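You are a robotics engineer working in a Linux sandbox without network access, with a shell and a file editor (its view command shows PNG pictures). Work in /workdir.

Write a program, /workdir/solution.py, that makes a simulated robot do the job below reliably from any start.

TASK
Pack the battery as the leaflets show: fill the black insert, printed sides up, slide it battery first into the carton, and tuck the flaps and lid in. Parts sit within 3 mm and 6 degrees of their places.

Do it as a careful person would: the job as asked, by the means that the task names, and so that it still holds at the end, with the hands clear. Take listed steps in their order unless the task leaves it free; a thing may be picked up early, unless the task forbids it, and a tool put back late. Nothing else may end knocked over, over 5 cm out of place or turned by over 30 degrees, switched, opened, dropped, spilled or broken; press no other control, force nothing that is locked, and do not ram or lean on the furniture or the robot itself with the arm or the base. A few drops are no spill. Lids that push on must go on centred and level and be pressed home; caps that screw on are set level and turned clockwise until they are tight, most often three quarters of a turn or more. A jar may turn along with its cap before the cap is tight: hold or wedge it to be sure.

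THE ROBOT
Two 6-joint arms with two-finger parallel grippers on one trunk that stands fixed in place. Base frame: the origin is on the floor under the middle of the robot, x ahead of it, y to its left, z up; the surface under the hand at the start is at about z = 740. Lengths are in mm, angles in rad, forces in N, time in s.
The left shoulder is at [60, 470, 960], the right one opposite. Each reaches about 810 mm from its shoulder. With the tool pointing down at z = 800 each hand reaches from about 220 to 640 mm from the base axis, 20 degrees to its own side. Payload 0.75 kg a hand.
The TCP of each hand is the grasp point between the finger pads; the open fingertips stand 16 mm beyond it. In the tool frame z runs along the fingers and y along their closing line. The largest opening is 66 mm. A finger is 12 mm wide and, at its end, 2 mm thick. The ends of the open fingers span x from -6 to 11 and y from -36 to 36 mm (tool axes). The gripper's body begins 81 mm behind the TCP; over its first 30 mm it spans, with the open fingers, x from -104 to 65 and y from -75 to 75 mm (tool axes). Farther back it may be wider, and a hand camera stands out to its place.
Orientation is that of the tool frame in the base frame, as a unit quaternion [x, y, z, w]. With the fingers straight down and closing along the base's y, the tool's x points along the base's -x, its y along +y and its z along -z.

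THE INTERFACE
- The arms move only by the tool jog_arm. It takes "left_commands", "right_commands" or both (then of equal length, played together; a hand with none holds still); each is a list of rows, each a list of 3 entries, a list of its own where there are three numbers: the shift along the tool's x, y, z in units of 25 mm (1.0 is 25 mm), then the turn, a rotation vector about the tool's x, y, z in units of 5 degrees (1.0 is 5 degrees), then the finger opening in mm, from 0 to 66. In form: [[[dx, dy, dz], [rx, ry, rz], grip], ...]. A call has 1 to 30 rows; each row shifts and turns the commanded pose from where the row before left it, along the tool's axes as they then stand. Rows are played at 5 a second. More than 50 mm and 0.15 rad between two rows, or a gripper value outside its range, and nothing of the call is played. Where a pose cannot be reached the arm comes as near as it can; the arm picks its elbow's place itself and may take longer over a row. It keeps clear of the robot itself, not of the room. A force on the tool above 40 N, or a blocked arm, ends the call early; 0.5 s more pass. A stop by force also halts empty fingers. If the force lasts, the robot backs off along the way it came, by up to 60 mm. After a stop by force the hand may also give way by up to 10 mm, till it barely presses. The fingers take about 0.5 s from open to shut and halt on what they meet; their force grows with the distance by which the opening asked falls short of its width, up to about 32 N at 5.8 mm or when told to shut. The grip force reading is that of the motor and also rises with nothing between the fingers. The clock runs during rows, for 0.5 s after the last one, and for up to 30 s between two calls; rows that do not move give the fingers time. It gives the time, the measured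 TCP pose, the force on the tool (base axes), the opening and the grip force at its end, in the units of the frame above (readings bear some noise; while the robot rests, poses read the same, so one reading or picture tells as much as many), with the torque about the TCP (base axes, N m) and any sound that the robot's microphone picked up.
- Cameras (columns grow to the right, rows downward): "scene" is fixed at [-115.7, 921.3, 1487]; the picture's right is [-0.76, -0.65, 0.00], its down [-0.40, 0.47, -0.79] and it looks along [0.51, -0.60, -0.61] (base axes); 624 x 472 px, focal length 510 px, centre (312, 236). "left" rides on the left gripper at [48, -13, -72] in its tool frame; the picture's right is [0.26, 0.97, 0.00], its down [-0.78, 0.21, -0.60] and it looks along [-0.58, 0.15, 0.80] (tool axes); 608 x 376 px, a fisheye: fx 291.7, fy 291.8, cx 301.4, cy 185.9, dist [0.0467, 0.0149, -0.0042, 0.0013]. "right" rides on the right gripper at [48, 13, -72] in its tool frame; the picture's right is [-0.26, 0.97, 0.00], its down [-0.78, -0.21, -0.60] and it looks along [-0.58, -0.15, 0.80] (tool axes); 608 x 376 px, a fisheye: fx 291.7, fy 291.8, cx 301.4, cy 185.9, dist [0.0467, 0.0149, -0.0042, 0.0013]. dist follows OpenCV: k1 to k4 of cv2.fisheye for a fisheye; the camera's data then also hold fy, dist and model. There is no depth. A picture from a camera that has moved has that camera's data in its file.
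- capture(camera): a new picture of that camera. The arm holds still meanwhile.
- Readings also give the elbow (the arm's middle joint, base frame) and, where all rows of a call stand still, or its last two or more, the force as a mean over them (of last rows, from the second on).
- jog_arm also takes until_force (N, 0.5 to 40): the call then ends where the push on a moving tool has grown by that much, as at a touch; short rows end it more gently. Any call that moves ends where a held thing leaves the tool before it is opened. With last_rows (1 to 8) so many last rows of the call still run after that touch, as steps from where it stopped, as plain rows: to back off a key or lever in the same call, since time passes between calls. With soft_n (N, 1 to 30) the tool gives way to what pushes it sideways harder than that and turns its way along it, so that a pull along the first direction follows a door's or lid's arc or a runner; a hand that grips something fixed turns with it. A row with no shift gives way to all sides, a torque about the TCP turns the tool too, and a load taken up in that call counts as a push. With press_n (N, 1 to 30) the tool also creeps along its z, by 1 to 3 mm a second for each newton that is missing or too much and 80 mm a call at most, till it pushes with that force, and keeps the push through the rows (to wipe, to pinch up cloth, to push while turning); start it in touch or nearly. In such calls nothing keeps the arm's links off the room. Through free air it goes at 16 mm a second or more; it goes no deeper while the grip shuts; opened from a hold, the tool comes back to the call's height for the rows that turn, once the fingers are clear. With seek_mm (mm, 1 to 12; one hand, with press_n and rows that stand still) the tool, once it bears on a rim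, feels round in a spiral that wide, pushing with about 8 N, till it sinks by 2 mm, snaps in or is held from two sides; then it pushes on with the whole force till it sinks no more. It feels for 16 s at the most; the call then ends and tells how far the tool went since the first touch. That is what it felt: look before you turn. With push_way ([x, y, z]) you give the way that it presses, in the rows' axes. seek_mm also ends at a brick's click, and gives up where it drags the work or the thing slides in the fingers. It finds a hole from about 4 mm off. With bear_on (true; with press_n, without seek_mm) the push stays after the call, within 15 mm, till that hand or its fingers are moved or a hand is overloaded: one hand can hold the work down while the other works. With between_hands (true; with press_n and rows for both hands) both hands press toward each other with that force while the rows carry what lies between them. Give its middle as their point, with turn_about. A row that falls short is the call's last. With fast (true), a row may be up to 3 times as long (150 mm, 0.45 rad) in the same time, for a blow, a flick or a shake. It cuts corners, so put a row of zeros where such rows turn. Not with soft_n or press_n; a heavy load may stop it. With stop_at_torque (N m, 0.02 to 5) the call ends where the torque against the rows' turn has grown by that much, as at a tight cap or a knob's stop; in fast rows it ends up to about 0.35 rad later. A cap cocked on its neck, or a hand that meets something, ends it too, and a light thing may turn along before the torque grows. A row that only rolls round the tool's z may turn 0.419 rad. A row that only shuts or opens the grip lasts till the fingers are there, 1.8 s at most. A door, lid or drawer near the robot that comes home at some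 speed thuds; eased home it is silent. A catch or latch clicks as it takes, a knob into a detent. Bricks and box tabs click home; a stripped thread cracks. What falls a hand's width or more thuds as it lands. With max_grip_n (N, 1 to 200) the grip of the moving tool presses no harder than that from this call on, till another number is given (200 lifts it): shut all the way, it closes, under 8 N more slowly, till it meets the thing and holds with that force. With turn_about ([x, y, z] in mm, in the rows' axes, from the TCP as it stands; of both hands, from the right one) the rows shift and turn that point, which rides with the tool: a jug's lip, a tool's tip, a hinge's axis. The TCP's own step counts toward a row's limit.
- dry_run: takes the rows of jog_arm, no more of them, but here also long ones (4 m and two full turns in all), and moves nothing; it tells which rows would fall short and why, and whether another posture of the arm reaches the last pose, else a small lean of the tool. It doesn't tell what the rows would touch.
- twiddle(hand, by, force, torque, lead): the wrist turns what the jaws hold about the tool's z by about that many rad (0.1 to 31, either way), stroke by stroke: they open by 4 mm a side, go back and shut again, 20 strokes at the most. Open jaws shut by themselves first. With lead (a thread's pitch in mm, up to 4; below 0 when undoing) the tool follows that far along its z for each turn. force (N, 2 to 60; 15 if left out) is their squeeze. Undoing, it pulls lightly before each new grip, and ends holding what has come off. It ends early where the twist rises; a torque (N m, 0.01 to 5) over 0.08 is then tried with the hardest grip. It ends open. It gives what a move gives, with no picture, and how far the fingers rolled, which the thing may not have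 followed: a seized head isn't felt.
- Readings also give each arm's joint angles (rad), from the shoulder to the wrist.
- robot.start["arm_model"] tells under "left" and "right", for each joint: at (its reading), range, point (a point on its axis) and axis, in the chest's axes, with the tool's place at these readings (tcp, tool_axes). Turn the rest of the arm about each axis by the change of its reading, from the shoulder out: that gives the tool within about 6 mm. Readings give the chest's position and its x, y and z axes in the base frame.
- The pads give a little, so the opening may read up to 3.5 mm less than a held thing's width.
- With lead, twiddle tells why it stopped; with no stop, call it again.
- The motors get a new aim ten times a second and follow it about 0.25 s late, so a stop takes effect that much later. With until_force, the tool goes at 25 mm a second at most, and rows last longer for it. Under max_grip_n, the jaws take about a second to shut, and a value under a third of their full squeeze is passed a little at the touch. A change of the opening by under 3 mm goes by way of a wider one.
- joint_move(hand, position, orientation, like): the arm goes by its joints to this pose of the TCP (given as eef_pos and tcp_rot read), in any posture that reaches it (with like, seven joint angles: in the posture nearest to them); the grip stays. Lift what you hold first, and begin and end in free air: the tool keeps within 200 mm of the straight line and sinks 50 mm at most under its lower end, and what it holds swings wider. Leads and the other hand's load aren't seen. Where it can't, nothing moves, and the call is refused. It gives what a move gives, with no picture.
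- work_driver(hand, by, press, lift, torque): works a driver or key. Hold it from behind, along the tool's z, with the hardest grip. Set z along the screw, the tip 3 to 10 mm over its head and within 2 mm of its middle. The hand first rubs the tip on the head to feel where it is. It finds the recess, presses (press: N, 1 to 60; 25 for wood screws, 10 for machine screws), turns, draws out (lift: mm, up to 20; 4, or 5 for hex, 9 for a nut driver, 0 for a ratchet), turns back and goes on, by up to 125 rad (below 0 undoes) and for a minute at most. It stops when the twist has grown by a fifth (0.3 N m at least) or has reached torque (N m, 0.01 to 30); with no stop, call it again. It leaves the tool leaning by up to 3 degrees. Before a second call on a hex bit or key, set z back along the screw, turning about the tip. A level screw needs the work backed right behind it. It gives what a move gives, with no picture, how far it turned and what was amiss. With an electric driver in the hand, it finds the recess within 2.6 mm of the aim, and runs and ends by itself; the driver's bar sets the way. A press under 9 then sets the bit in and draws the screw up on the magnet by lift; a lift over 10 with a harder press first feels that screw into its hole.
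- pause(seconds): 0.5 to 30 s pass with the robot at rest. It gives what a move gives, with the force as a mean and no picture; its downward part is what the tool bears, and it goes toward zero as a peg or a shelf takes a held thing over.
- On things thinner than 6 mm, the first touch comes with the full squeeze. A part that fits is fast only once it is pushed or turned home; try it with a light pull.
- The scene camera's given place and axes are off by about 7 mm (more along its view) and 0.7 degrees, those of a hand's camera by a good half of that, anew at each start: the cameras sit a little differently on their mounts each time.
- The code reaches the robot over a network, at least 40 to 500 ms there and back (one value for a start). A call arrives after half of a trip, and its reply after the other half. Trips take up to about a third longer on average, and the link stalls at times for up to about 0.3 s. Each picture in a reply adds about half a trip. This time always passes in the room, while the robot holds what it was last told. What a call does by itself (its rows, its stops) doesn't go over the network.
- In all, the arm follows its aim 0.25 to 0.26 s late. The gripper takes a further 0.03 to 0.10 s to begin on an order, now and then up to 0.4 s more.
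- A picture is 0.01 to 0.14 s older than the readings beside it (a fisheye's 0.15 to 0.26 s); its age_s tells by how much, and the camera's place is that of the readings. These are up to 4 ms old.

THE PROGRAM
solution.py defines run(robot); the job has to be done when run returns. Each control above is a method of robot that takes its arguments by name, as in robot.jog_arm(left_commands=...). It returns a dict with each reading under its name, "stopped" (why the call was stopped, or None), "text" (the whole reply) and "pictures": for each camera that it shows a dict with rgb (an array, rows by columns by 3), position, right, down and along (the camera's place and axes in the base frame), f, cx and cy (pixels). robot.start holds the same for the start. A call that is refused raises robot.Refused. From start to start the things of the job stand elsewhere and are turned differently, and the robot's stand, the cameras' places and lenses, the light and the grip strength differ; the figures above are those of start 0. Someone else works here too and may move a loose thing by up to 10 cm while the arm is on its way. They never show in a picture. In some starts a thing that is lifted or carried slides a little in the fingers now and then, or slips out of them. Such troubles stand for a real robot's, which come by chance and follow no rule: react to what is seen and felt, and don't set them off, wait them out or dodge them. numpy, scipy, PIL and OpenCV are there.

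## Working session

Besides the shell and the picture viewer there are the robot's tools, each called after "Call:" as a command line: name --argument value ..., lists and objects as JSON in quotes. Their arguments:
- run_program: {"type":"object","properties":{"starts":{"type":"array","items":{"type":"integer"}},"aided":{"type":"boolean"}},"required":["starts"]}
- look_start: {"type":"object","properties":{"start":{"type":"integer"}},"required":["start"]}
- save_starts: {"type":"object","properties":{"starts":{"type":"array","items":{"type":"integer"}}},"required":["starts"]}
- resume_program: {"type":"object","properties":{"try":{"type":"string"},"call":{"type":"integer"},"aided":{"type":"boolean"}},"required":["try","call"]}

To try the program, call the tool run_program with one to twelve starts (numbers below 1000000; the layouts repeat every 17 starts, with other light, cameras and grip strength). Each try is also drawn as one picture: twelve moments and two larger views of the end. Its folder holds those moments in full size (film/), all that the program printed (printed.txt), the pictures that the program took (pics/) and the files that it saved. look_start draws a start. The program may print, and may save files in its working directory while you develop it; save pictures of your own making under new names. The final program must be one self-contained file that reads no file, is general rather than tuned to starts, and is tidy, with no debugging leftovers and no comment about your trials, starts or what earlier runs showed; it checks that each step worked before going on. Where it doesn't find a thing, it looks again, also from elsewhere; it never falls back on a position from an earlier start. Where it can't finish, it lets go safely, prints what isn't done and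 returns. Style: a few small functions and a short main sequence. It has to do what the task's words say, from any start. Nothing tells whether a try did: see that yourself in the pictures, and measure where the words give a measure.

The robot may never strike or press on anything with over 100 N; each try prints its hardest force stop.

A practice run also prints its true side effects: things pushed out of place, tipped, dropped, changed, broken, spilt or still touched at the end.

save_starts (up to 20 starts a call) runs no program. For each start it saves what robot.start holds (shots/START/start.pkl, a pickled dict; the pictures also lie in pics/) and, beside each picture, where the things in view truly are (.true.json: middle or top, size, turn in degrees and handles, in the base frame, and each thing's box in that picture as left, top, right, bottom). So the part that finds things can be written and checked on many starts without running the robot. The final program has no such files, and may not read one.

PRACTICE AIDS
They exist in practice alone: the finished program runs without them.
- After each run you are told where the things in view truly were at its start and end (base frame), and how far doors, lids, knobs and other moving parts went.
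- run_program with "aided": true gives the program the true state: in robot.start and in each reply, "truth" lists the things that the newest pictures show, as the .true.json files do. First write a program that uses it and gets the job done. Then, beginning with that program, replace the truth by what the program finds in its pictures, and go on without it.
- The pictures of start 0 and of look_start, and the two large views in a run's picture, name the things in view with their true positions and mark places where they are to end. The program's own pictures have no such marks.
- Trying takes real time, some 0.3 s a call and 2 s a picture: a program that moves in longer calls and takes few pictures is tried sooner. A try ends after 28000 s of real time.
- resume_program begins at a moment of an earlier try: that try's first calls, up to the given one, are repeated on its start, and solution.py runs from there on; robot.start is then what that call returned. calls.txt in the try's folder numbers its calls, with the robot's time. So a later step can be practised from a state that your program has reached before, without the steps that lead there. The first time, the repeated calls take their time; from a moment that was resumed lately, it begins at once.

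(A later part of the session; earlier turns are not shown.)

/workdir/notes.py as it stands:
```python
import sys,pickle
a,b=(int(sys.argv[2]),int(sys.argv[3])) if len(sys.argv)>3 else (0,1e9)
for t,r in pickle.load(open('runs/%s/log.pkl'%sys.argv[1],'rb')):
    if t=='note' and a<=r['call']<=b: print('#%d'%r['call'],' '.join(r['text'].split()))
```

```bash
cd /workdir && python3 notes.py 112_start3043 150 470 | grep -v "track l parts\|track l carton\|settle\|fingers" | cut -c1-170 | head -90
```

```text
#150 hold battery w 36.1 0.85 76/95 [-0.74 0.07 1.02 -0.16 -0.7 0.04] hand [ 1.09 -0.06 -1.21 -0.02 10.63 0.08]
#151 jog_arm stopped in row 15 (left hand): the held thing left the tool; the commanded []
#156 PRINT Trying again: the arm was stopped: stopped in row 15 (left hand): the held thing left the tool; the commanded pose is now the measured one
#157 track l insert True 0.82 209/244 [ 0.19 -0.53 0.02 -0.1 0.02 -0.06]
#157 track l battery True 0.87 180/208 [ 0.13 -0.16 0.55 -0.18 -0.54 -0.15]
#157 track l battery True 0.87 180/208 [ 0.03 -0.04 0.12 -0.05 -0.1 -0.03]
#157 ADOPT battery True [350.79 192.15 751.46 0.3 -14.94 -80.88] -> [350.61 192.13 752.07 0.15 -15.51 -81.05] astray
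#160 track l insert True 0.76 94/104 [ 0.94 0.06 1.47 0.27 -0.15 -0.38]
#160 track l battery True 0.82 170/208 [ 0.33 -0.46 1.26 -0.56 -2.63 0.23]
#160 track l battery True 0.82 170/208 [ 0.03 0.01 0.08 -0.02 -0.07 -0. ]
#160 track l battery True 0.82 170/208 [ 0. 0. 0. -0.01 0.01 -0. ]
#160 ADOPT battery True [350.15 192.07 753.35 -0.47 -18.12 -80.8 ] -> [350.16 192.06 753.43 -0.5 -18.19 -80.81] astray
#162 track l insert True 0.84 117/130 [ 0.37 -0.14 -0.15 0.12 0.01 0.22]
#162 track l battery True 0.80 169/208 [-0.23 -0.07 -1.17 0.94 1.52 -0.49]
#164 track l insert True 0.80 110/121 [-0.57 0.42 -0.3 0.06 0.02 0.24]
#164 track l battery True 0.81 172/208 [-0.03 0.1 -0.23 0.24 0.59 -0.08]
#166 track l insert True 0.73 85/99 [ 0.45 1.41 1.47 0.13 -0.09 0.21]
#166 track l battery True 0.83 170/208 [-0.04 -0.28 -0.26 -0.66 -0.54 0. ]
#177 GRASP left battery astray [350.52 191.82 753.28 -0.44 -18.01 -81.11] grip [ 0. 0. -0.67 0. 10. 180. ] got [-0.83 0. -1.02]
#179 hold battery w 36.2 0.85 72/93 [-0.72 0.01 -0.63 0.18 0.92 -0.13] hand [ -0.1 -0.01 -0.38 0.15 10.76 -179.87]
#181 hold battery w 36.2 0.85 70/93 [-0.03 -0. -0.14 0.23 0.06 -0.1 ] hand [ -0.07 -0.01 -0.25 0.38 10.81 -179.72]
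#181 track l insert True 1.00 79/79 [-1.57 -0.79 -2.04 -0.16 0.29 -0.17]
#183 hold battery w 36.2 0.85 75/93 [-0. -0.02 -0.04 0.14 0.21 -0.04] hand [ -0.07 0.01 -0.21 0.53 11.03 -179.66]
#183 track l insert True 0.98 68/72 [-0.08 0.22 -0.14 0.03 0. -0.11]
#201 track l insert True 1.00 121/124 [ 0.62 0.48 0.53 0.09 -0.08 0.03]
#201 misfit battery True [-0.69 -0.67 1.3 1.73 -0.39 0. ] 0.84 80/95
#209 track l insert True 0.94 187/194 [-1. -0.4 -0.73 -0.25 0.42 -0.4 ]
#211 track l insert True 0.77 140/165 [-0.42 0.49 -0.52 -0.13 0.16 0.24]
#221 GRASP left insert level [333.74 90.65 740.1 0.02 -0.06 -81.37] grip [12.3 0. 9.62 0. 5. 90. ] got [12.24 1.49 12.34]
#223 hold insert w 16.1 1.00 103/103 [-0.08 0.33 0.4 -0.21 0.18 0.18] hand [12.28 1.07 11.99 -0.47 4.64 89.89]
#226 jog_arm stopped in row 11 (left hand): the held thing left the tool; the commanded []
#231 PRINT Trying again: the arm was stopped: stopped in row 11 (left hand): the held thing left the tool; the commanded pose is now the measured one
#261 track l insert True 0.70 183/240 [ 0.02 0.02 0.1 0.13 -0.02 0.01]
#261 track l insert True 0.70 183/240 [ 0.01 0. 0. -0.01 0.01 -0.01]
#261 ADOPT insert True [371.11 238.96 752.46 12.07 -0.77 -90.61] -> [371.11 238.94 752.56 12.2 -0.78 -90.61] astray
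#262 track l insert False 0.65 179/240 [-1.08 -2.81 0.08 2.58 0.58 -0.72]
#262 track l battery True 1.00 94/94 [ 0.07 0.1 0.2 0.03 -0.22 0.11]
#262 track l battery True 1.00 94/94 [ 0.03 0.03 0.06 0.03 -0.08 0.04]
#262 ADOPT battery True [367.58 280.1 759.79 11.34 -1.53 -90.56] -> [367.63 280.04 760. 11.37 -1.75 -90.51] astray
#262 track l insert True 0.68 181/240 [-0.35 0.02 0.95 0.1 0.03 -0.04]
#262 misfit battery True [-0.69 -2.16 1.26 -0.68 -0.55 0.12] 1.00 95/95
#263 track l insert False 0.72 174/240 [ 0.2 4.02 3.56 -6.47 -2.81 1.27]
#265 track l insert False 0.71 192/240 [ 0.87 0.23 -0.44 2.89 0.71 -0.59]
#267 track l insert True 0.81 176/215 [ 0.57 -0.65 0.09 7.08 2.64 -0.84]
#269 track l insert False 0.75 203/264 [ 2.29 5.11 6.48 -10.43 -5.53 2.1 ]
#271 track l insert False 0.66 131/200 [ 0.05 8.83 -0.55 -8.09 -0.74 -0.38]
#273 track l insert True 0.73 196/264 [-0.53 -0.21 -0.3 -3.07 -1.89 0.34]
#275 track l insert False 0.72 92/127 [-4.05 -9.47 -3.48 5.4 1.1 -4.35]
#278 track l insert True 0.63 65/81 [ 0.2 -0.01 -1.69 -2.87 -1.84 0.47]
#281 track l insert True 0.78 91/114 [-0.2 1.3 -3.36 0.08 2.97 -2. ]
#284 track l insert True 0.76 86/113 [ 0.79 -0.28 0.21 -2.16 -2.04 0.37]
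#286 track l insert True 0.79 70/85 [-0.93 0.46 0.74 -1.82 -0.72 -0.28]
#288 track l insert True 0.67 181/264 [-0.22 0.79 0.62 -0.64 -0.69 0.48]
#290 track l insert False 0.75 198/264 [ 1.58 6.38 8.98 -5.49 -4.68 2.58]
#292 track l insert True 0.61 174/240 [ 0.25 0.51 0.13 -1.1 -0.39 -0.2 ]
#293 PRINT Trying again: the booklet was not found
#294 track l insert False 0.67 204/264 [ 0.26 1.84 1.5 -2.95 -1.46 0.76]
#296 track l insert True 0.70 190/240 [ 0.06 -0.21 -0.24 -0.62 -0.02 0.09]
#298 track l insert True 0.84 172/191 [0.01 0.7 1.01 4.15 0.67 0.02]
#300 track l insert True 0.65 192/264 [ 0.28 -0.41 -0.81 -1.68 -0.48 0.24]
#302 track l insert False 0.70 138/197 [ 0.28 9.72 0.39 -4.02 1.08 -0.34]
#304 track l insert True 0.71 194/264 [0.06 0.41 0.25 0.91 0.27 0.15]
#306 track l insert False 0.72 92/126 [ -4.57 -10.75 -1.11 9.09 3.24 -5.33]
#309 track l insert False 0.79 85/96 [ -2.72 -0.54 -1.1 -10.56 1.18 0.2 ]
#312 track l insert True 0.78 94/118 [ 1.69 0.91 -1.61 1.46 3.57 -1.63]
#315 track l insert True 0.70 85/116 [ 0.26 0.38 0.72 -0.78 -0.56 0.08]
#317 track l insert True 0.86 73/85 [-0.67 0.76 0.56 -0.99 -0.24 -0.14]
#319 track l insert True 0.67 181/264 [-0.44 0.15 0.23 -0.16 -0.32 0.27]
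#321 track l insert True 0.64 196/264 [-0.23 0.07 0.01 -0.96 -0.45 0.18]
#323 track l insert True 0.61 174/240 [ 0.51 -0.15 0.04 -0.52 -0.14 -0.18]
#324 PRINT Trying again: the booklet was not found
#325 track l insert False 0.79 209/264 [ 1.16 6.29 5.33 -7.75 -3.05 1.81]
#327 track l insert True 0.71 191/240 [-0.47 0.2 -0.15 -0.35 0.05 0.03]
#329 track l insert True 0.85 170/190 [ 0.12 0.41 0.17 3.47 1.45 -0.18]
#331 track l insert False 0.79 210/264 [ 4.24 6.93 8.56 -6.56 -3.96 2.08]
#333 track l insert False 0.59 113/193 [-0.38 -5.11 0.72 7.97 -0.62 -2.95]
#335 track l insert False 0.73 93/127 [-4.84 -9.05 -1.51 9.31 3.13 -5.16]
#338 track l insert False 0.78 82/93 [-1.39 0.06 -1.03 -9.06 -0.64 0.37]
#341 track l insert True 0.75 97/119 [-0.5 0.18 -1.91 -0.19 4.11 -0.64]
#344 track l insert True 0.77 88/113 [ 0.32 0.12 0.24 -0.51 -0.43 0.06]
#346 track l insert True 0.81 70/83 [-1.29 1.35 1.11 -0.61 0.06 -0.31]
#348 track l insert True 0.72 193/264 [-0.03 0.84 0.88 0.14 -0. 0.29]
#350 track l insert True 0.65 196/264 [-0.21 -1.42 -0.48 -0.83 -0.21 0.13]
#352 track l insert False 0.68 186/240 [-0.29 1.15 0.59 -2.95 -1.07 0.66]
#354 track l insert True 0.62 173/264 [ 0.21 0.22 0.82 0.34 -0.27 -0.02]
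#355 PRINT Trying again: the booklet was not found
#356 track l insert False 0.68 205/264 [ 0.87 1.34 0.87 -2.62 -1.28 0.71]
#358 track l insert True 0.71 191/240 [-1.08 0.64 -0.25 -0.27 0.14 0.13]
#360 track l insert True 0.85 174/192 [-0.12 0.61 1.06 4.87 0.92 -0.05]
#360 track l booklet True 1.00 100/100 [-0.02 -0.04 0.16 1.25 -0.29 0.1 ]
```

```bash
cd /workdir && sed -n 285,360p src/f_cell.py && cat src/h_main.py
```

```text
                ways.append(grip._replace(hand=inv(part.pose) @ up(hand, -min(lower, size[2] + 1))))
        return ways

    def hover(self, part, ways=()):
        """See a part from close over it, or over one of these hand poses; gives the view and the hand's pose below."""
        upright = inv(self.place(part)) @ level(self.place(part))
        arm, grip = self.reach(part, ways or [way._replace(hand=upright @ way.hand) for way in RUBS])
        arm.grip = 66
        self.travel(arm, up(self.place(part) @ grip.hand, 45))
        view = self.look(arm)
        self.track(view, self.insert if self.on_insert(self.place(part), 30) else self.rest, 8)
        self.sight(view, self.insert if part.seated else part)
        return view, self.place(part) @ grip.hand

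    def inspect(self, part):
        """Find anew, from near by, how a part lies."""
        part.doubt = ASTRAY
        self.belief.forget(part, ASTRAY)
        self.adopt(self.hover(part)[0], part, part.pose)

    def stroke(self, part, shifts, ways=()):
        """Set the shut fingertips on a part, or beside it, and take them through shifts of the base frame; gives a last view."""
        view, hand = self.hover(part, ways)
        arm = view.arm
        arm.fingers(0)
        arm.move(up(hand, 8), step=8)
        arm.move(*[shift @ hand for shift in shifts], step=4, free=False)
        arm.move(up(arm.pose, 35), step=8)
        arm.fingers(66)
        return self.look(arm)

    def let_go(self):
        """Put back what a hand still holds, note where a fallen thing may lie, and draw the hands back."""
        for arm in (self.left, self.right):
            thing = arm.load
            inside = thing and depth(self.carton, arm.pose @ arm.hold) > 0
            if thing and not inside and arm.holds():
                with suppress(Trouble):
                    self.put_down(arm, thing.home)
            if arm.load:
                place, arm.load = arm.pose @ arm.hold, None
                thing.pose = place if inside else pose(*place[:2, 3], TABLE + 8, yaw=heading(place))
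                arm.fingers(arm.width + 5)
            if thing:
                self.lose(thing)
            if arm.pose[2, 3] < 870:
                with suppress(Trouble):
                    arm.move(arm.pose @ pose(z=20), free=False)
                arm.jump(up(arm.pose, 880 - arm.pose[2, 3]))
                arm.fingers(66)
# ---------------------------------------------------------------- the job

def persist(cell, step, tries):
    """Do a step; after a trouble, let go and try again."""
    for tries_left in reversed(range(tries)):
        try:
            if cell.carton.lost:
                cell.search(cell.carton)
            return step(cell)
        except (Trouble, cell.robot.Refused) as trouble:
            cell.let_go()
            if not tries_left:
                raise Trouble("%s (%s)" % (step.__name__.replace("_", " "), trouble))
            print("Trying again:", trouble)


def run(robot):
    cell = Cell(robot)
    try:
        for step, tries in ((survey, 2), (load_carton, 20), (push_home, 3), (fold_flaps, 4), (tuck_lid, 5)):
            persist(cell, step, tries)
        cell.travel(cell.left, pose(330, 430, 990))
        print("The battery is packed.")
    except (Trouble, robot.Refused) as trouble:
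        print("Not done:", trouble)
```

```bash
cd /workdir && cat src/b_arm.py
```

```text
# ---------------------------------------------------------------- moving

class Arm:
    """One arm. Its joints read off by `offsets`, which the pictures correct as the job goes on."""

    def __init__(self, robot, side):
        self.robot, self.side, s = robot, side, SIDE[side]
        self.offsets = np.zeros(6)
        self.trim = np.zeros((2, 6))
        self.camera = TCP @ pose(48, -12.8 * s, -71.8)
        self.camera[:3, :3] = TCP[:3, :3] @ Rotation.from_matrix(np.transpose(
            [[.2562 * s, .9666, 0], [-.7755, .2056 * s, -.5968], [-.577, .1527 * s, .8024]])).as_matrix()
        self.camera_doubt = np.diag([3, 3, 4, .25, .25, .25]) ** 2
        self.grip, self.travel, self.calibrated = 66, 0, False
        self.load, self.hold = None, None           # the thing in the hand, and its pose there
        self.read(robot.start)
        self.aim = self.q

    def read(self, reply):
        s = SIDE[self.side]
        angles = np.array(reply[self.side + "_joint angles"])[[0, 1, 3, 4, 5, 6]]
        self.q = angles * [-s, 1, 1, -s, 1, -s] - [0, 0, np.pi / 2, 0, 0, 0]
        self.width = reply[self.side + "_gripper_width"]

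    def correct(self, change):
        self.offsets = self.offsets + change

    @property
    def pose(self):
        return links(self.side, self.q + self.offsets)[-1]

    def solve(self, target):
        return joints(self.side, target) - self.offsets

    def slack(self, *targets):
        """How far the joints stay from their ends at these poses; below zero one is out of reach."""
        q = np.array([self.solve(target) for target in targets])
        return np.minimum(q - LOWEST, HIGHEST - q).min()

    def jump(self, target):
        """Go through free air by the joints; this also sets the robot's aim to a known pose."""
        self.aim = self.solve(target)
        tool = links(self.side, self.aim)[-1] @ TCP
        self.travel += norm(between(self.pose, target)[:3])
        self.read(self.robot.joint_move(hand=self.side, position=tool[:3, 3].tolist(),
                                        orientation=Rotation.from_matrix(tool[:3, :3]).as_quat().tolist()))

    def send(self, aims, **options):
        """Play joint aims as rows, with more rows where a step is too long."""
        tools = [links(self.side, self.aim)[-1] @ TCP]
        for aim in aims:
            size = norm(between(tools[-1], links(self.side, aim)[-1] @ TCP) / [40, 40, 40, 7.5, 7.5, 7.5])
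            tools += [links(self.side, q)[-1] @ TCP for q in np.linspace(self.aim, aim, 2 + int(size))[1:]]
            self.aim = aim
        steps = [between(a, b) for a, b in zip(tools, tools[1:])]
        rows = [[(step[:3] / 25).tolist(), (step[3:] / 5).tolist(), self.grip] for step in steps]
        for chunk in np.array_split(np.arange(len(rows)), 1 + (len(rows) - 1) // 30):
            reply = self.robot.jog_arm(**{self.side + "_commands": [rows[i] for i in chunk]}, **options)
            self.read(reply)
            if reply["stopped"] or "out of reach" in reply["text"]:
                self.aim = self.q + sag_and_friction(self.side, self.q)[0]
                raise Trouble("the arm was stopped: %s" % (reply["stopped"] or "out of reach"))

    def follow(self, path, free=True):
        """Go through joint readings, each joint led by its sag and friction, and end at ease."""
        aims, at, way = [], self.q, np.zeros(6)
        for q in path:
            way = np.where(abs(q - at) > 6e-4, np.sign(q - at), way)
            at = np.where(abs(q - at) > 6e-4, q, at)
            sag, friction = sag_and_friction(self.side, q)
            aims.append(q + sag + self.trim[0] + way * (friction + self.trim[1]))
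        self.send(aims + 2 * aims[-1:] + [q + sag + self.trim[0]])
        miss = np.clip(path[-1] - self.q, -.01, .01) * free
        self.trim = np.clip(self.trim + [.2 * miss * abs(way), .04 * miss * way], [[-.005], [-.002]], [[.005], [.002]])

    def move(self, *targets, step=25, free=True):
        """Move the fingertips in straight lines, by about `step` mm a row."""
        if self.slack(*targets) < -.02:
            raise Trouble("a place is out of the arm's reach")
        path, start = [self.q], self.pose
        for target in targets:
            first, last = path[-1] + self.offsets, joints(self.side, target)
            length = max(norm(between(start, target)[:3]), 220 * abs(last - first).max())
            for share in .5 - .5 * np.cos(np.linspace(0, np.pi, 2 + int(1.4 * length / step))[1:]):
                hand = links(self.side, first + share * (last - first))[-1]
                hand[:3, 3] = start[:3, 3] + share * (target - start)[:3, 3]
                path.append(self.solve(hand).clip(LOWEST, HIGHEST))
            start, self.travel = target, self.travel + length
        self.follow(path[1:], free)

    def settle(self, target, within=.3):
        """Bring the fingertips to a place: to its height with the whole arm, the rest of the way with the wrist."""
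        for _ in range(8):
            if (abs(target - self.pose)[:3, 3] < [2, 2, .6]).all() and norm(between(target, self.pose)[3:]) < .8:
                break
            self.follow([self.solve(target)])
        if norm((target - self.pose)[:3, 3]) > 5:
            raise Trouble("the hand has met something")
        for _ in range(10):
            miss = (target - self.pose)[:2, 3]
            if abs(miss).max() < within:
                break
            sway = (self.pose[:3, :3] @ jacobian(self.side, self.q, self.pose)[:3])[:2, 3:5]
            self.send([self.aim + np.r_[0, 0, 0, np.linalg.solve(sway, .6 * miss), 0]])

    def holds(self):
        """Whether something keeps the fingers from shutting as far as they were told."""
        self.send([self.aim] * 3)
        return self.width > self.grip + 2

    def fingers(self, opening, force=200, rows=3):
        self.grip = float(np.clip(opening, 0, 66))
        self.send([self.aim] * rows, max_grip_n=force)
```

```bash
cd /workdir && sed -n 1,284p src/f_cell.py
```

```text
# ---------------------------------------------------------------- finding, picking and placing

LOOKOUTS = (390, 430), (480, 220), (320, 200), (300, -30), (450, 0), (300, 400), (470, 480), (380, 110)
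VANTAGES = [pose(x, y, 940, pitch=32, yaw=90) for x in range(260, 560, 20) for y in range(-100, 560, 20)]
FIRST_LOOKS = {"left": ((-10, 170, 32, 90), (-140, 170, 32, 90), (-70, 130, 32, 90)),
               "right": ((-30, 180, 32, -90), (-30, 110, 20, -50), (-30, 110, 32, -90), (-30, 140, 38, -110))}
IN_HAND = np.diag([2.5, .4, 1.2, 1, 3, .5]) ** 2
IN_POCKET = np.diag([3, 3, 3, 5, 5, 3]) ** 2
SEATED = {STRIP: (1.85, 2), BOOKLET: (2.6, 1.6), BATTERY: (2.6, 3.6)}   # how far a part may seem off its seat, and a corner over it


class Cell:
    """The two arms and what is known of the things around them."""

    def __init__(self, robot):
        self.robot = robot
        self.left, self.right = Arm(robot, "left"), Arm(robot, "right")
        self.belief = Belief([self.left, self.right])
        self.carton = Thing(CARTON, pose(390, 430, FIXTURE))
        self.insert = Thing(INSERT, pose(300, 80, TABLE))
        self.rest = Thing(REST, pose(470, 100, TABLE))
        self.parts = []
        self.right.jump(pose(330, -430, 990))
        self.left.jump(pose(390, 430, 960, pitch=32, yaw=90))

    def look(self, arm):
        """Take a picture; open, empty fingers in it also tell where the camera sits on the hand."""
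        view = View(arm, self.robot.capture(camera=arm.side)["pictures"][arm.side])
        unsure = arm.camera_doubt[2, 2] ** .5
        if arm.load is None and arm.width > 30 and unsure > .12:
            twist, known = view.descend(inv(arm.camera), finger_edges(arm.width), arm.camera_doubt, 2 + 6 * unsure, np.zeros(6))
            if view.agreement(inv(arm.camera) @ motion(twist), finger_edges(arm.width)) > .7:
                arm.camera, arm.camera_doubt = inv(motion(twist)) @ arm.camera, inv(inv(arm.camera_doubt) + known)
        for hull in finger_hulls(arm.width):
            view.hide(inv(arm.camera), hull)
        self.belief.age(arm)
        return view

    def place(self, part):
        return self.insert.pose @ part.seat if part.seated else part.pose

    def lose(self, thing):
        """Note that a thing has to be found again."""
        thing.pose, thing.doubt, thing.lost, thing.seated = self.place(thing), ASTRAY, True, False

    def on_insert(self, place, margin=0):
        middle = (inv(self.insert.pose) @ place)[None, :3, 3]
        return INSERT.top(middle, margin)[0] > 0 and middle[0, 2] > -2

    def under_carton(self, place):
        middle = (inv(self.carton.pose) @ place)[None, :3, 3]
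        return CARTON.top(middle)[0] > 0 and middle[0, 2] < -10

    def clearance(self, points, *but):
        """How high points stand over the table and over the things on it."""
        gaps = [points[:, 2] - TABLE]
        for thing in (self.rest, self.insert, *self.parts):
            if thing in self.belief.members and not thing.lost and thing not in but:
                local = apply(inv(self.place(thing)), points)
                gaps.append(local[:, 2] - thing.shape.top(local))
        return np.min(gaps, axis=0)

    def edges(self, thing, place, marks=False):
        """The edges, or only the marks, of a thing at a place, but for those under the stand, in the carton or by the rest's rim."""
        edges = thing.shape.marks if marks else thing.shape.on_black if self.on_insert(place) else thing.shape.edges
        points = apply(place, edges[:, :3])
        in_carton = (thing is self.insert) & (CARTON.top(apply(inv(self.carton.pose), points), 8) > 0)
        outer, inner = (REST.top(apply(inv(self.rest.pose), points), margin) > 0 for margin in (4.5, -4.5))
        by_rim = (thing in self.parts) & outer & ~inner
        return edges[(points[:, 0] > PLATFORM[0] + 6) & ~in_carton & ~by_rim]

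    def track(self, view, thing, reach=5, start=np.zeros(6)):
        """Correct a thing's pose from a picture; tells whether the thing shows near where it was."""
        T, edges = inv(view.pose) @ thing.pose, self.edges(thing, thing.pose)
        if not len(edges):
            return False
        fit, twist, known = view.align(T, edges, thing.doubt + self.belief.spread(view.arm, thing.pose), reach, 45, start)
        return fit > .55 and self.belief.take_in(view, thing, twist, known, view.agreement(T @ motion(twist), edges, 65) > .8)

    def detect(self, view, thing):
        """Where a thing may lie in a picture, best first: how well it fits, how much of it shows, and its pose."""
        found, shape = [], thing.shape
        for place in [thing.pose] + view.candidates(shape, np.r_[view.pose[:2, 3], thing.pose[2, 3]], 170 + shape.size.max() / 2):
            T = inv(view.pose) @ place
            if len(self.edges(thing, place, True)) and not self.under_carton(place):
                fit, twist, _ = view.align(T, self.edges(thing, place), thing.doubt + self.belief.spread(view.arm, place),
                                           shape.size.max() / 14, 45)
                found.append(((fit + view.agreement(T @ motion(twist), self.edges(thing, place, True), 20)) / 2,
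                              view.share(T @ motion(twist), shape), place @ motion(twist * (thing.doubt.diagonal() > 1))))
        return sorted(found, key=lambda entry: -entry[0])

    def adopt(self, view, thing, place):
        """Take a thing to be at a new place, and to lie flat there if it can and the picture fits that about as well."""
        gaps = self.clearance(apply(level(place), grid(2, 1 / 5).reshape(-1, 3) * thing.shape.size), thing, *self.parts)
        if place[2, 2] > (.988 if np.ptp(gaps) < 1 else .998) and abs(gaps.min()) < 4.5 and gaps[12] < gaps.min() + 1:
            flat, edges = up(level(place), -gaps.min()), self.edges(thing, place)
            fit = view.align(inv(view.pose) @ flat, edges, LEVEL + self.belief.spread(view.arm, flat), 4, 45)[0]
            if fit > view.agreement(inv(view.pose) @ place, edges, 45) - .05:
                place, thing.doubt = flat, LEVEL
        thing.pose = place
        self.belief.forget(thing, thing.doubt)
        return self.track(view, thing, 12) and self.track(view, thing)

    def spot(self, view, thing, reach=8):
        """Track a thing, if need be from where a search of the picture finds it nearby."""
        if self.track(view, thing, reach):
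            return True
        if view.share(inv(view.pose) @ thing.pose, thing.shape) > .3:
            for fit, _, place in self.detect(view, thing):
                off = between(thing.pose, place)
                if fit > .83 and norm(off[:3]) < 45 and norm(off[3:]) < 20 and self.track(view, thing, 8, off):
                    return self.track(view, thing)
        return False

    def sight(self, view, thing, reach=8):
        """Correct the pose of a thing that must be in view, near where it was."""
        if not self.spot(view, thing, reach):
            self.lose(thing)
            raise Trouble("the %s is not where it was" % thing.shape.name)

    def search(self, thing, wanted=lambda place: True):
        """Look for a thing from above: where it was, where something like it shows, and all over; gives the last view."""
        arm, shape, was = self.left, thing.shape, thing.pose
        hints = [was] + [pose(x, y, was[2, 3], yaw=90) for x, y in sorted(LOOKOUTS, key=lambda spot: norm(spot - was[:2, 3]))]
        spots = [spot for spot in VANTAGES if arm.slack(spot) > .1]
        for turn in range(14):
            view = self.look(arm)
            for other in (self.carton, self.insert, self.rest):
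                in_view = view.share(inv(view.pose) @ other.pose, other.shape) > .25
                if other is not thing and other in self.belief.members and in_view and not other.lost:
                    self.spot(view, other, 10)
            found = [entry for entry in self.detect(view, thing) if entry[0] > .73 and wanted(entry[2])]
            for fit, share, place in sorted(found, key=lambda entry: norm((entry[2] - was)[:3, 3]) / 300 - entry[0]):
                if fit > .84 - .006 * turn and share > .8 and self.adopt(view, thing, place):
                    thing.lost = False
                    return view
                if turn % 3 != 2:
                    hints.insert(0, place)
                    break
            hint = hints.pop(0) if hints else was
            best = max(spots, key=lambda spot: view.share(inv(spot @ arm.camera) @ hint, shape, 20) - norm((spot - hint)[:3, 3]) / 500)
            spots = [spot for spot in spots if norm((spot - best)[:3, 3]) > 30]
            self.travel(arm, best)
        raise Trouble("the %s was not found" % shape.name)

    def calibrate(self, arm, thing):
        """Let an arm look at a thing from two places, which tells how far its hand is turned from the readings."""
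        spots = [pose(*thing.pose[:3, 3] + [0, y, z], pitch=pitch, yaw=yaw) for y, z, pitch, yaw in FIRST_LOOKS[arm.side]]
        for spot in [spot for spot in spots if arm.slack(spot) > .05][:2]:
            self.travel(arm, spot)
            self.sight(self.look(arm), thing, 10)
        arm.calibrated = True

    def way_out(self, place, shape):
        """The shift that takes a load out from under the carton's open lid and away from the robot's stand."""
        points, at = apply(place, grid(4, 1 / 8).reshape(-1, 3) * shape.size), mouth(self.carton)
        x, y, z = apply(inv(at), points).T
        back = (y + 45)[(abs(x) < 65) & (y < 20) & (z < -10)].max(initial=0)
        return pose(*[max(0, PLATFORM[0] + 4 - points[:, 0].min()), 0, 0] - back * at[:3, 1])

    def travel(self, arm, target, height=800):
        """Go to a pose through free air; the other arm makes room, and the hand turns where nothing is near."""
        other = self.right if arm is self.left else self.left
        if other.pose[2, 3] < 980:
            other.move(up(other.pose, max(0, 830 - other.pose[2, 3])), pose(330, 430 * SIDE[other.side], 990))
        start, turns = arm.pose, abs(arm.solve(target)[5] - arm.q[5]) > .6
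        if arm.load:
            start = self.way_out(start @ arm.hold, arm.load.shape) @ start
        way = [up(T, max(0, (810 if turns else height) - T[2, 3])) for T in (start, target)]
        if turns:
            lane = [pose(np.clip(T[0, 3], 325, max(325, self.rest.pose[0, 3] - 45)) - T[0, 3]) @ T for T in way]
            way[1:1] = [T for T in lane if arm.slack(T) > 0]
        arm.move(start, *way, target, step=4 if arm.load is self.insert and self.parts[0].seated else 25)

    def choose(self, thing, ways, *goals):
        """The merit of the best way to take a thing and hold it at its goals, the arm, and the grip."""
        best = -np.inf, None, None
        for way in sorted(ways, key=lambda way: way.awkwardness):
            if AT_EASE - way.awkwardness > best[0]:
                grip = self.fit_in(thing, way)
                for arm, cost in ((self.left, grip.awkwardness), (self.right, grip.awkwardness + 4)):
                    merit = min(ease(arm, place @ grip.hand, self.rest) for place in (self.place(thing), *goals)) - cost
                    best = max(best, (merit, arm, grip), key=lambda option: option[0])
        return best

    def reach(self, thing, ways, *goals):
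        """The best arm, ready for work, and its grip."""
        merit, arm, grip = self.choose(thing, ways, *goals)
        if merit == -np.inf:
            self.lose(thing)
            raise Trouble("the %s is out of reach" % thing.shape.name)
        if not arm.calibrated:
            self.calibrate(arm, self.insert)
        return arm, grip

    def fit_in(self, thing, grip):
        """A grip raised till the fingertips just bear on what is there; that and earlier tries count against it."""
        tips = apply(grip.hand, fingertips(grip.width + 3, grip.opening))
        raised = max(0, -1.2 - self.clearance(apply(self.place(thing), tips)).min())
        misses = grip.force > 0 and tips[:, 2].min() + raised > thing.shape.size[2] - 2.2
        tries = sum(norm(between(grip.hand, hand)) < 14 for hand in thing.grips_tried)
        return grip._replace(hand=up(grip.hand, raised), awkwardness=np.inf if misses else grip.awkwardness + 6 * raised + 4 * tries)

    def grasp(self, thing, ways, goal):
        """Grip a thing so that it can be brought to its goal; gives the arm."""
        earlier = thing.grips_tried
        for height in (70, 25) if thing.doubt is LEVEL else (70, 60, 25):
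            if height > 50:
                thing.grips_tried = earlier
                arm, grip = self.reach(thing, ways, goal)
                thing.grips_tried = [*earlier, grip.hand]
            arm.grip = 66
            self.travel(arm, up(thing.pose @ grip.hand, height), 800 if height > 50 else 0)
            view = self.look(arm)
            if thing is not self.insert:
                self.track(view, self.insert if self.on_insert(thing.pose, 30) else self.rest, height / 6)
            self.sight(view, thing, height / 6)
        hand = thing.pose @ self.fit_in(thing, grip).hand
        arm.fingers(grip.opening)
        arm.move(hand @ pose(z=12), hand @ pose(z=4), step=8)
        arm.settle(hand @ pose(z=4), .6)
        for lower in (0, 1, 1.5):
            arm.move(up(hand, -lower), step=2, free=False)
            if (arm.pose - hand)[2, 3] < .7:
                break
        arm.fingers(grip.width - 6, grip.force, rows=6)
        arm.load, arm.hold = thing, inv(arm.pose) @ thing.pose
        arm.hold[1, 3] = inv(grip.hand)[1, 3]
        if thing.doubt is LEVEL:
            thing.home = thing.pose
        return arm

    def pick(self, thing, ways, goal):
        arm = self.grasp(thing, ways, goal)
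        arm.move(up(arm.pose, 9), step=8)
        self.check_hold(arm, False)
        return arm

    def check_hold(self, arm, strict=True):
        """See how the hand holds its load; gives the view, with the load left out."""
        view, shape = self.look(arm), arm.load.shape
        if abs(arm.width - arm.grip - 4.5) > 3.5:
            raise Trouble("the %s is not held" % shape.name)
        slopes = np.array([between(arm.hold, motion(step) @ arm.hold) * 100 for step in np.eye(6) / 100]).T
        edges = self.edges(arm.load, arm.pose @ arm.hold) if shape is INSERT else shape.on_black
        fit, twist, _ = view.align(inv(arm.camera) @ arm.hold, edges, slopes @ IN_HAND @ slopes.T, 5, 36)
        if fit > .65:
            arm.hold = arm.hold @ motion(twist)
        elif strict:
            raise Trouble("the %s has turned in the fingers" % shape.name)
        view.hide(inv(arm.camera) @ arm.hold, shape.corners)
        return view

    def release_pose(self, arm, place):
        """The hand's pose for letting go of its load at a place, with the fingertips clear of what is there."""
        hand, but = place @ inv(arm.hold), self.parts if arm.load is self.insert else []
        return up(hand, max(.5, 1.6 - self.clearance(apply(hand, fingertips(arm.width, arm.width + 5)), arm.load, *but).min()))

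    def release(self, arm, place):
        arm.fingers(arm.width + 5)
        arm.load.pose, arm.load.doubt = place, LEVEL
        self.belief.forget(arm.load, LEVEL)
        arm.load = None
        arm.move(up(arm.pose, 25), step=8)
        arm.fingers(66)

    def put_down(self, arm, place):
        """Set the load down at a free place."""
        arm.load.home = place
        self.travel(arm, up(place, 10) @ inv(arm.hold), 790)
        self.check_hold(arm, False)
        arm.move(self.release_pose(arm, place), step=4, free=False)
        self.release(arm, place)

    def pushes(self, part, shift):
        """The ways to set the shut fingertips beside a part so that they can push it by a shift, clear of all else."""
        size, way, ways = part.shape.size, np.r_[shift / norm(shift), 0], []
        back = -way @ part.pose[:3, :2]
        rim = apply(part.pose, [*back / abs(2 * back / size[:2]).max(), size[2]])
        for grip in RUBS:
            hand = pose(*rim - 9 * way, yaw=heading(part.pose)) @ grip.hand
            gaps = [self.clearance(apply(hand, fingertips(0, 0)) + far * way, part).min() for far in np.arange(0, norm(shift) + 14, 3)]
            lower = gaps[0] + 1 if gaps[0] < min(gaps) + .3 else min(gaps) - .7
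            if min(gaps) > 1.6:
```

```bash
cd /workdir && cat src/g_job.py
```

```text
# ---------------------------------------------------------------- filling the insert

def survey(cell):
    """Find the carton, the insert, the parts rest and the parts on it."""
    cell.search(cell.carton)
    cell.calibrate(cell.left, cell.carton)
    cell.search(cell.insert)
    cell.search(cell.rest, lambda place: heading(place) < 0)
    cell.parts = [Thing(shape, cell.rest.pose @ stand, seat) for shape, stand, seat in CONTENTS]
    for part in cell.parts:
        find_part(cell, part)


def find_part(cell, part):
    """Find a part and whether it lies in its pocket; a strip pack at its twin's empty pocket takes that one."""
    twins = [other for other in cell.parts if other is not part and other.shape is part.shape]
    view = cell.search(part, lambda place: all(twin.lost or norm((place - cell.place(twin))[:2, 3]) > 7 for twin in twins))
    for twin in twins:
        if not twin.seated and norm((cell.insert.pose @ twin.seat - part.pose)[:2, 3]) < 17:
            part.seat, twin.seat = twin.seat, part.seat
    part.seated = cell.on_insert(part.pose) and lies_in_pocket(cell, view, part)


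def lies_in_pocket(cell, view, part):
    cell.sight(view, cell.insert, 5)
    fit, twist, _ = view.align(inv(view.pose) @ cell.insert.pose @ part.seat, part.shape.on_black, IN_POCKET, 5, 36)
    risen = (apply(motion(twist), part.shape.corners) - part.shape.corners)[:, 2].max()
    return fit > .7 and abs(twist[5]) < 5 and np.less([abs(twist[:2]).max(), risen], SEATED[part.shape]).all()


def check_seats(cell, view, parts):
    """Make sure that these parts lie in their pockets."""
    strays = [part for part in parts if not lies_in_pocket(cell, view, part)]
    for part in strays:
        cell.lose(part)
    if strays:
        raise Trouble("the %s does not lie in its pocket" % strays[0].shape.name)


def find_strays(cell):
    """Find what has fallen or been moved; a booklet that may cover a stray strip pack goes back on the rest."""
    *strips, booklet, battery = cell.parts
    if cell.insert.lost:
        cell.search(cell.insert)
        for part in cell.parts:
            if cell.on_insert(cell.place(part), 20) and depth(cell.carton, cell.insert.pose) < 0:
                cell.lose(part)
    for part in (battery, booklet):
        if part.lost:
            find_part(cell, part)
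    if booklet.seated:
        return
    if cell.on_insert(booklet.pose, 20) and not all(strip.seated for strip in strips):
        stand = cell.rest.pose @ CONTENTS[2][1]
        cell.put_down(take(cell, booklet, stand), stand)
    for strip in strips:
        if strip.lost:
            find_part(cell, strip)


def merit(cell, parts, things, shift):
    """How well parts could be put into their pockets, and the insert into the carton, if some things were shifted."""
    places = [thing.pose for thing in things]
    for thing in things:
        thing.pose = shift @ thing.pose
    merits = [cell.choose(part, GRIPS[part.shape], cell.insert.pose @ part.seat)[0] for part in parts]
    merits.append(cell.choose(cell.insert, FULL_GRIPS, entry(cell.carton, 0), entry(cell.carton, 90))[0])
    for thing, place in zip(things, places):
        thing.pose = place
    return np.maximum(merits, -60).sum()


def set_out_insert(cell, parts):
    """Bring the insert to where it is out of the way of these parts and their pockets are within easy reach, unless it lies well."""
    def worth(place):
        return merit(cell, parts, [insert, *riders], place @ inv(was))

    def handling(place):
        return cell.choose(insert, GRIPS[INSERT], place)[0]

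    insert, was, riders = cell.insert, cell.insert.pose, [part for part in parts if cell.on_insert(part.pose)]
    places = [cell.rest.pose @ pose(along, -aside) for aside in (190, 150, 120) for along in range(-150, 101, 50)]
    places = [pose(*place[:2, 3], TABLE, yaw=heading(place)) for place in places if apart(Thing(INSERT, place), cell.carton, 80)
              and all(part in riders or apart(Thing(INSERT, place), part, 5) for part in parts)]
    best = max(places, default=insert.home, key=lambda place: worth(place) + handling(place))
    lies_well = (worth(was) > worth(best) - (20 if insert.grips_tried else 8)
                 and abs(heading(was) + 90) < 30 and insert.doubt is LEVEL and apart(insert, cell.carton, 45))
    if not lies_well and handling(best) > -np.inf:
        arm = cell.pick(insert, GRIPS[INSERT], best)
        cell.put_down(arm, best)
        for part in riders:
            part.pose = best @ inv(was) @ part.pose
        cell.sight(cell.look(arm), insert)


def nudge(cell, part):
    """Move a part into its pocket, if that is near, or down from what it leans on, or to where the fingers get round it."""
    def room(shift):
        farthest = pose(*shift + 8 * shift / norm(shift)) @ part.pose
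        return min(0, 2 + cell.clearance(apply(farthest, grid(3, 1 / 6).reshape(-1, 3) * part.shape.size), part).min())

    seat, downhill = cell.insert.pose @ part.seat, part.pose[:2, 2]
    if norm((seat - part.pose)[:2, 3]) < 30 and norm(between(seat, part.pose)[3:]) < 30:
        shifts = [(seat - part.pose)[:2, 3]]
    elif norm(downhill) > .2:
        shifts = sorted([far * downhill / norm(downhill) for far in (20, 10, 4)], key=room, reverse=True)
    else:
        shifts = [far * side for far in (28, -28, 12, -12, 50, -50) for side in part.pose[:2, :2].T]
        shifts.sort(key=lambda shift: 20 * room(shift) + merit(cell, [part], [part], pose(*shift)), reverse=True)
    by_edge = [shift for shift in shifts if cell.choose(part, cell.pushes(part, shift))[0] > -np.inf]
    shift = (by_edge + shifts)[0]
    way = shift / norm(shift)
    if by_edge:
        cell.stroke(part, [pose(), pose(*shift + 12 * way)], cell.pushes(part, shift))
    elif part.shape is BOOKLET and cell.on_insert(part.pose):
        cell.stroke(part, CIRCLES)
    else:
        cell.stroke(part, 2 * [pose(*far * way, rise - far * way @ downhill) for far, rise in ((-4, 5), (-4, -3), (14, -3), (14, 5))])
    part.pose = pose(*shift) @ level(part.pose)
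    cell.lose(part)
    raise Trouble("the %s had to be nudged" % part.shape.name)


def take(cell, part, goal):
    """Pick a part up to bring it to a goal, unless it leans steeply or is hemmed in; gives the arm."""
    if part.grips_tried:
        cell.inspect(part)
    if part.pose[2, 2] < .92 or cell.choose(part, GRIPS[part.shape], goal)[0] == -np.inf:
        nudge(cell, part)
    return cell.pick(part, GRIPS[part.shape], goal)


def fill(cell, part):
    """Put a part into its pocket."""
    def over_pocket(height=0):
        return up(cell.release_pose(arm, insert.pose @ part.seat), height)

    insert = cell.insert
    arm = take(cell, part, insert.pose @ part.seat)
    cell.travel(arm, over_pocket(25) @ pose(-18), 780)
    cell.sight(cell.check_hold(arm), insert)
    arm.move(over_pocket(8))
    cell.track(cell.check_hold(arm), insert)
    if part.shape is BATTERY:
        arm.settle(over_pocket(8))
    arm.move(over_pocket(), step=5)
    arm.settle(over_pocket())
    cell.release(arm, insert.pose @ part.seat)
    part.seated = True
    check_seats(cell, cell.look(arm), [twin for twin in cell.parts if twin.shape is part.shape and twin.seated])


def rub_in(cell, strips, booklet):
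    """Rub the booklet round, so that strip packs that have jumped under it slip back and let it lie flat."""
    check_seats(cell, cell.stroke(booklet, CIRCLES), [booklet])
    for strip in strips:
        strip.lost, strip.seated = False, True


# ---------------------------------------------------------------- loading the carton

def mouth(carton):
    """The frame of the carton's mouth: on its lower edge, with y into the carton."""
    return carton.pose @ pose(0, 99, 0, yaw=180)


def entry(carton, deep, lift=2.6):
    """The insert's pose when its battery end is so deep in the carton."""
    return mouth(carton) @ pose(0, deep - 93.5, lift, yaw=-90)


def depth(carton, place):
    """How deep the battery end of an insert is in the carton's mouth; below zero it is outside."""
    aside, deep, height = apply(inv(mouth(carton)) @ place, [-93.5, 0, 0])
    return deep if abs(aside) < 20 and height > -6 else -99


def fingertip(x, y, z, pitch=20):
    """The pose of the shut hand, its camera toward the carton, with the leading corner of its tip at a point."""
    return pose(x, y, z, pitch=pitch, yaw=-90) @ pose(4.8)


def sight_carton(cell, hand):
    """Look at the carton's mouth from a hand pose in the mouth's frame."""
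    cell.travel(cell.left, mouth(cell.carton) @ hand, 805)
    view = cell.look(cell.left)
    cell.sight(view, cell.carton, 12)
    return view


def sight_mouth(cell):
    cell.left.grip = 0
    return sight_carton(cell, fingertip(0, -25, 80, 22))


def slide_in(cell, arm, goal):
    """Slide the held insert to a depth; where it catches, draw back and try higher and lower."""
    for higher in (0, 1.5, -1.3, 2.7):
        if higher:
            arm.move(entry(cell.carton, reached - 6, 2.4 + higher) @ inv(arm.hold), step=4, free=False)
        arm.move(entry(cell.carton, goal, 2.4 + higher) @ inv(arm.hold), step=4, free=False)
        reached = depth(cell.carton, arm.pose @ arm.hold)
        if reached > goal - 7:
            return reached
    if reached < 15:
        arm.move(entry(cell.carton, -25) @ inv(arm.hold), step=4, free=False)
    raise Trouble("the insert catches in the carton's mouth")


def bring_to_mouth(cell):
    """Carry the full insert by its middle rib and line it up before the carton; gives the arm."""
    for hand in (pose(0, 20, 100, pitch=25, yaw=-90), pose(20, 0, 50, pitch=10, yaw=-90)):
        sight_carton(cell, hand)
    arm = cell.pick(cell.insert, FULL_GRIPS, entry(cell.carton, 90))
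    cell.travel(arm, entry(cell.carton, -45, 6) @ inv(arm.hold), 785)
    for goal, lift in ((-12, 4), (-3, 2.6), (-3, 2.6)):
        cell.track(cell.check_hold(arm), cell.carton)
        arm.move(entry(cell.carton, goal, lift) @ inv(arm.hold), step=4)
    arm.settle(entry(cell.carton, -3) @ inv(arm.hold), .8)
    return arm


def slide(cell, arm, *goals):
    """Slide the held insert to these depths and let go of it."""
    for goal in goals:
        reached = slide_in(cell, arm, goal)
    arm.move(arm.pose, free=False)
    cell.release(arm, entry(cell.carton, reached, 1))


def take_tail(cell):
    """Grip the half inserted insert by its tail, which may have sunk, and level it; gives the arm."""
    if cell.insert.doubt is LEVEL:
        cell.belief.forget(cell.insert, TIPPED)
        cell.insert.doubt = TIPPED
    arm = cell.grasp(cell.insert, TAIL_GRIPS, entry(cell.carton, 160))
    arm.move(entry(cell.carton, depth(cell.carton, cell.insert.pose)) @ inv(arm.hold), step=3, free=False)
    cell.track(cell.check_hold(arm, False), cell.carton)
    return arm


def fill_insert(cell):
    """Put in the parts that are not yet in their pockets; of the strip packs, one that lies in the other's way goes first."""
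    *strips, booklet, battery = cell.parts
    strips.sort(key=lambda strip: (not cell.on_insert(strip.pose), -round(strip.pose[2, 3] / 8)))
    loose = [part for part in (*strips, booklet, battery) if not part.seated]
    if loose:
        set_out_insert(cell, loose)
    if booklet.seated and strips[0].lost:
        rub_in(cell, strips, booklet)
    for part in loose:
        if not part.seated:
            fill(cell, part)


def load_carton(cell):
    """Do what is still to do till the full insert is so far in that it can't tip the carton."""
    if depth(cell.carton, cell.insert.pose) > 115:
        return
    find_strays(cell)
    if depth(cell.carton, cell.insert.pose) < 0:
        fill_insert(cell)
        slide(cell, bring_to_mouth(cell), 11, 45, 97)
    slide(cell, take_tail(cell), 160)


def push_home(cell):
    """Push the insert in with the shut fingertips. Each stroke starts low and rises, to lift the insert where it catches."""
    def pusher(y, rise=0):
        height, pitch = np.interp(y, [-110, -50, -15, 0], [-1, 5, 5, 6]), np.interp(y, [-110, -15, 0], [15, 25, 35])
        return mouth(cell.carton) @ fingertip(0, y, height + rise, pitch)

    arm, reached = cell.left, depth(cell.carton, cell.insert.pose) - 192
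    for _ in range(8):
        sight_mouth(cell)
        arm.move(pusher(reached - 15, 25), pusher(reached - 15))
        arm.move(pusher(reached - 4), pusher(min(reached + 26, 10), 3.5), step=6, free=False)
        reached = (inv(mouth(cell.carton)) @ arm.pose @ pose(-4.8))[1, 3]
        arm.move(pusher(reached - 15, 3), pusher(reached - 25, 35))
        if reached > 0:
            return
    raise Trouble("the insert does not go all the way in")


# ---------------------------------------------------------------- shutting the carton

def open_flaps(cell):
    """The sides whose flaps still stand out over the mat."""
    view = sight_mouth(cell)
    beside = np.array([[(side * (54 + out / 4), -out, z) for out in (8, 10, 12) for z in (9, 11, 13)] for side in (1, -1)])
    green = np.median(tones(view.colours(mouth(cell.carton), beside))[..., 1], axis=1)
    return [side for side, tone in zip((1, -1), green) if tone < .9]


def fold_flaps(cell):
    """Sweep each side flap round into the mouth."""
    arm = cell.left
    arm.grip = 0
    for side in (1, -1):
        sight_carton(cell, fingertip(side * 72, 0, 46, 22))
        at = mouth(cell.carton)
        arm.move(at @ fingertip(side * 72, -8, 8), step=6)
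        arm.move(*[at @ fingertip(side * x, y, 8) for x, y in ((58, -9), (50, -8), (44, -5), (43, 0), (43, 3))], step=5, free=False)
        arm.move(at @ fingertip(side * 36, -20, 10), at @ fingertip(side * 30, -20, 35), step=8)
    if open_flaps(cell):
        raise Trouble("a side flap still stands open")


def white_band(cell):
    """From where to where along the carton the white lid and its tongue show from above."""
    view = sight_mouth(cell)
    ys = np.arange(-24, 16, .25)
    points = np.array([[(x, y, 19) for x in range(8, 44, 3)] for y in ys])
    white = np.median(view.colours(mouth(cell.carton), points).min(2), axis=1)
    band = ys[white > .6 * white.max()]
    return band.min(), band.max()


def tuck_lid(cell):
    """Bend the tongue over with one leaning finger, then raise the lid from below and press it shut."""
    arm, finger = cell.left, pose(roll=38) @ pose(0, 29, 0)
    arm.grip = 58
    sight_carton(cell, pose(0, -40, 35) @ finger)
    at = mouth(cell.carton)
    arm.move(at @ pose(0, -41, -12) @ finger, step=8)
    for stroke in (((-26, -11), (-25, 0), (-23, 7), (-19, 13), (-14, 15), (-10, 13), (-7.5, 9)),
                   ((-28, 15), (-28, -7)),
                   ((-14, -6), (-13, 0), (-11, 4), (-9, 6.5), (-7, 8), (-5, 8.5), (7, 8.5))):
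        arm.move(*[at @ pose(0, y, z) @ finger for y, z in stroke], step=4, free=False)
    arm.move(at @ pose(0, -18, 10) @ finger, at @ pose(0, -22, 35) @ finger, step=8)
    outer, inner = white_band(cell)
    if outer < -8 or inner > 2.5:
        raise Trouble("the lid is not tucked in")
```

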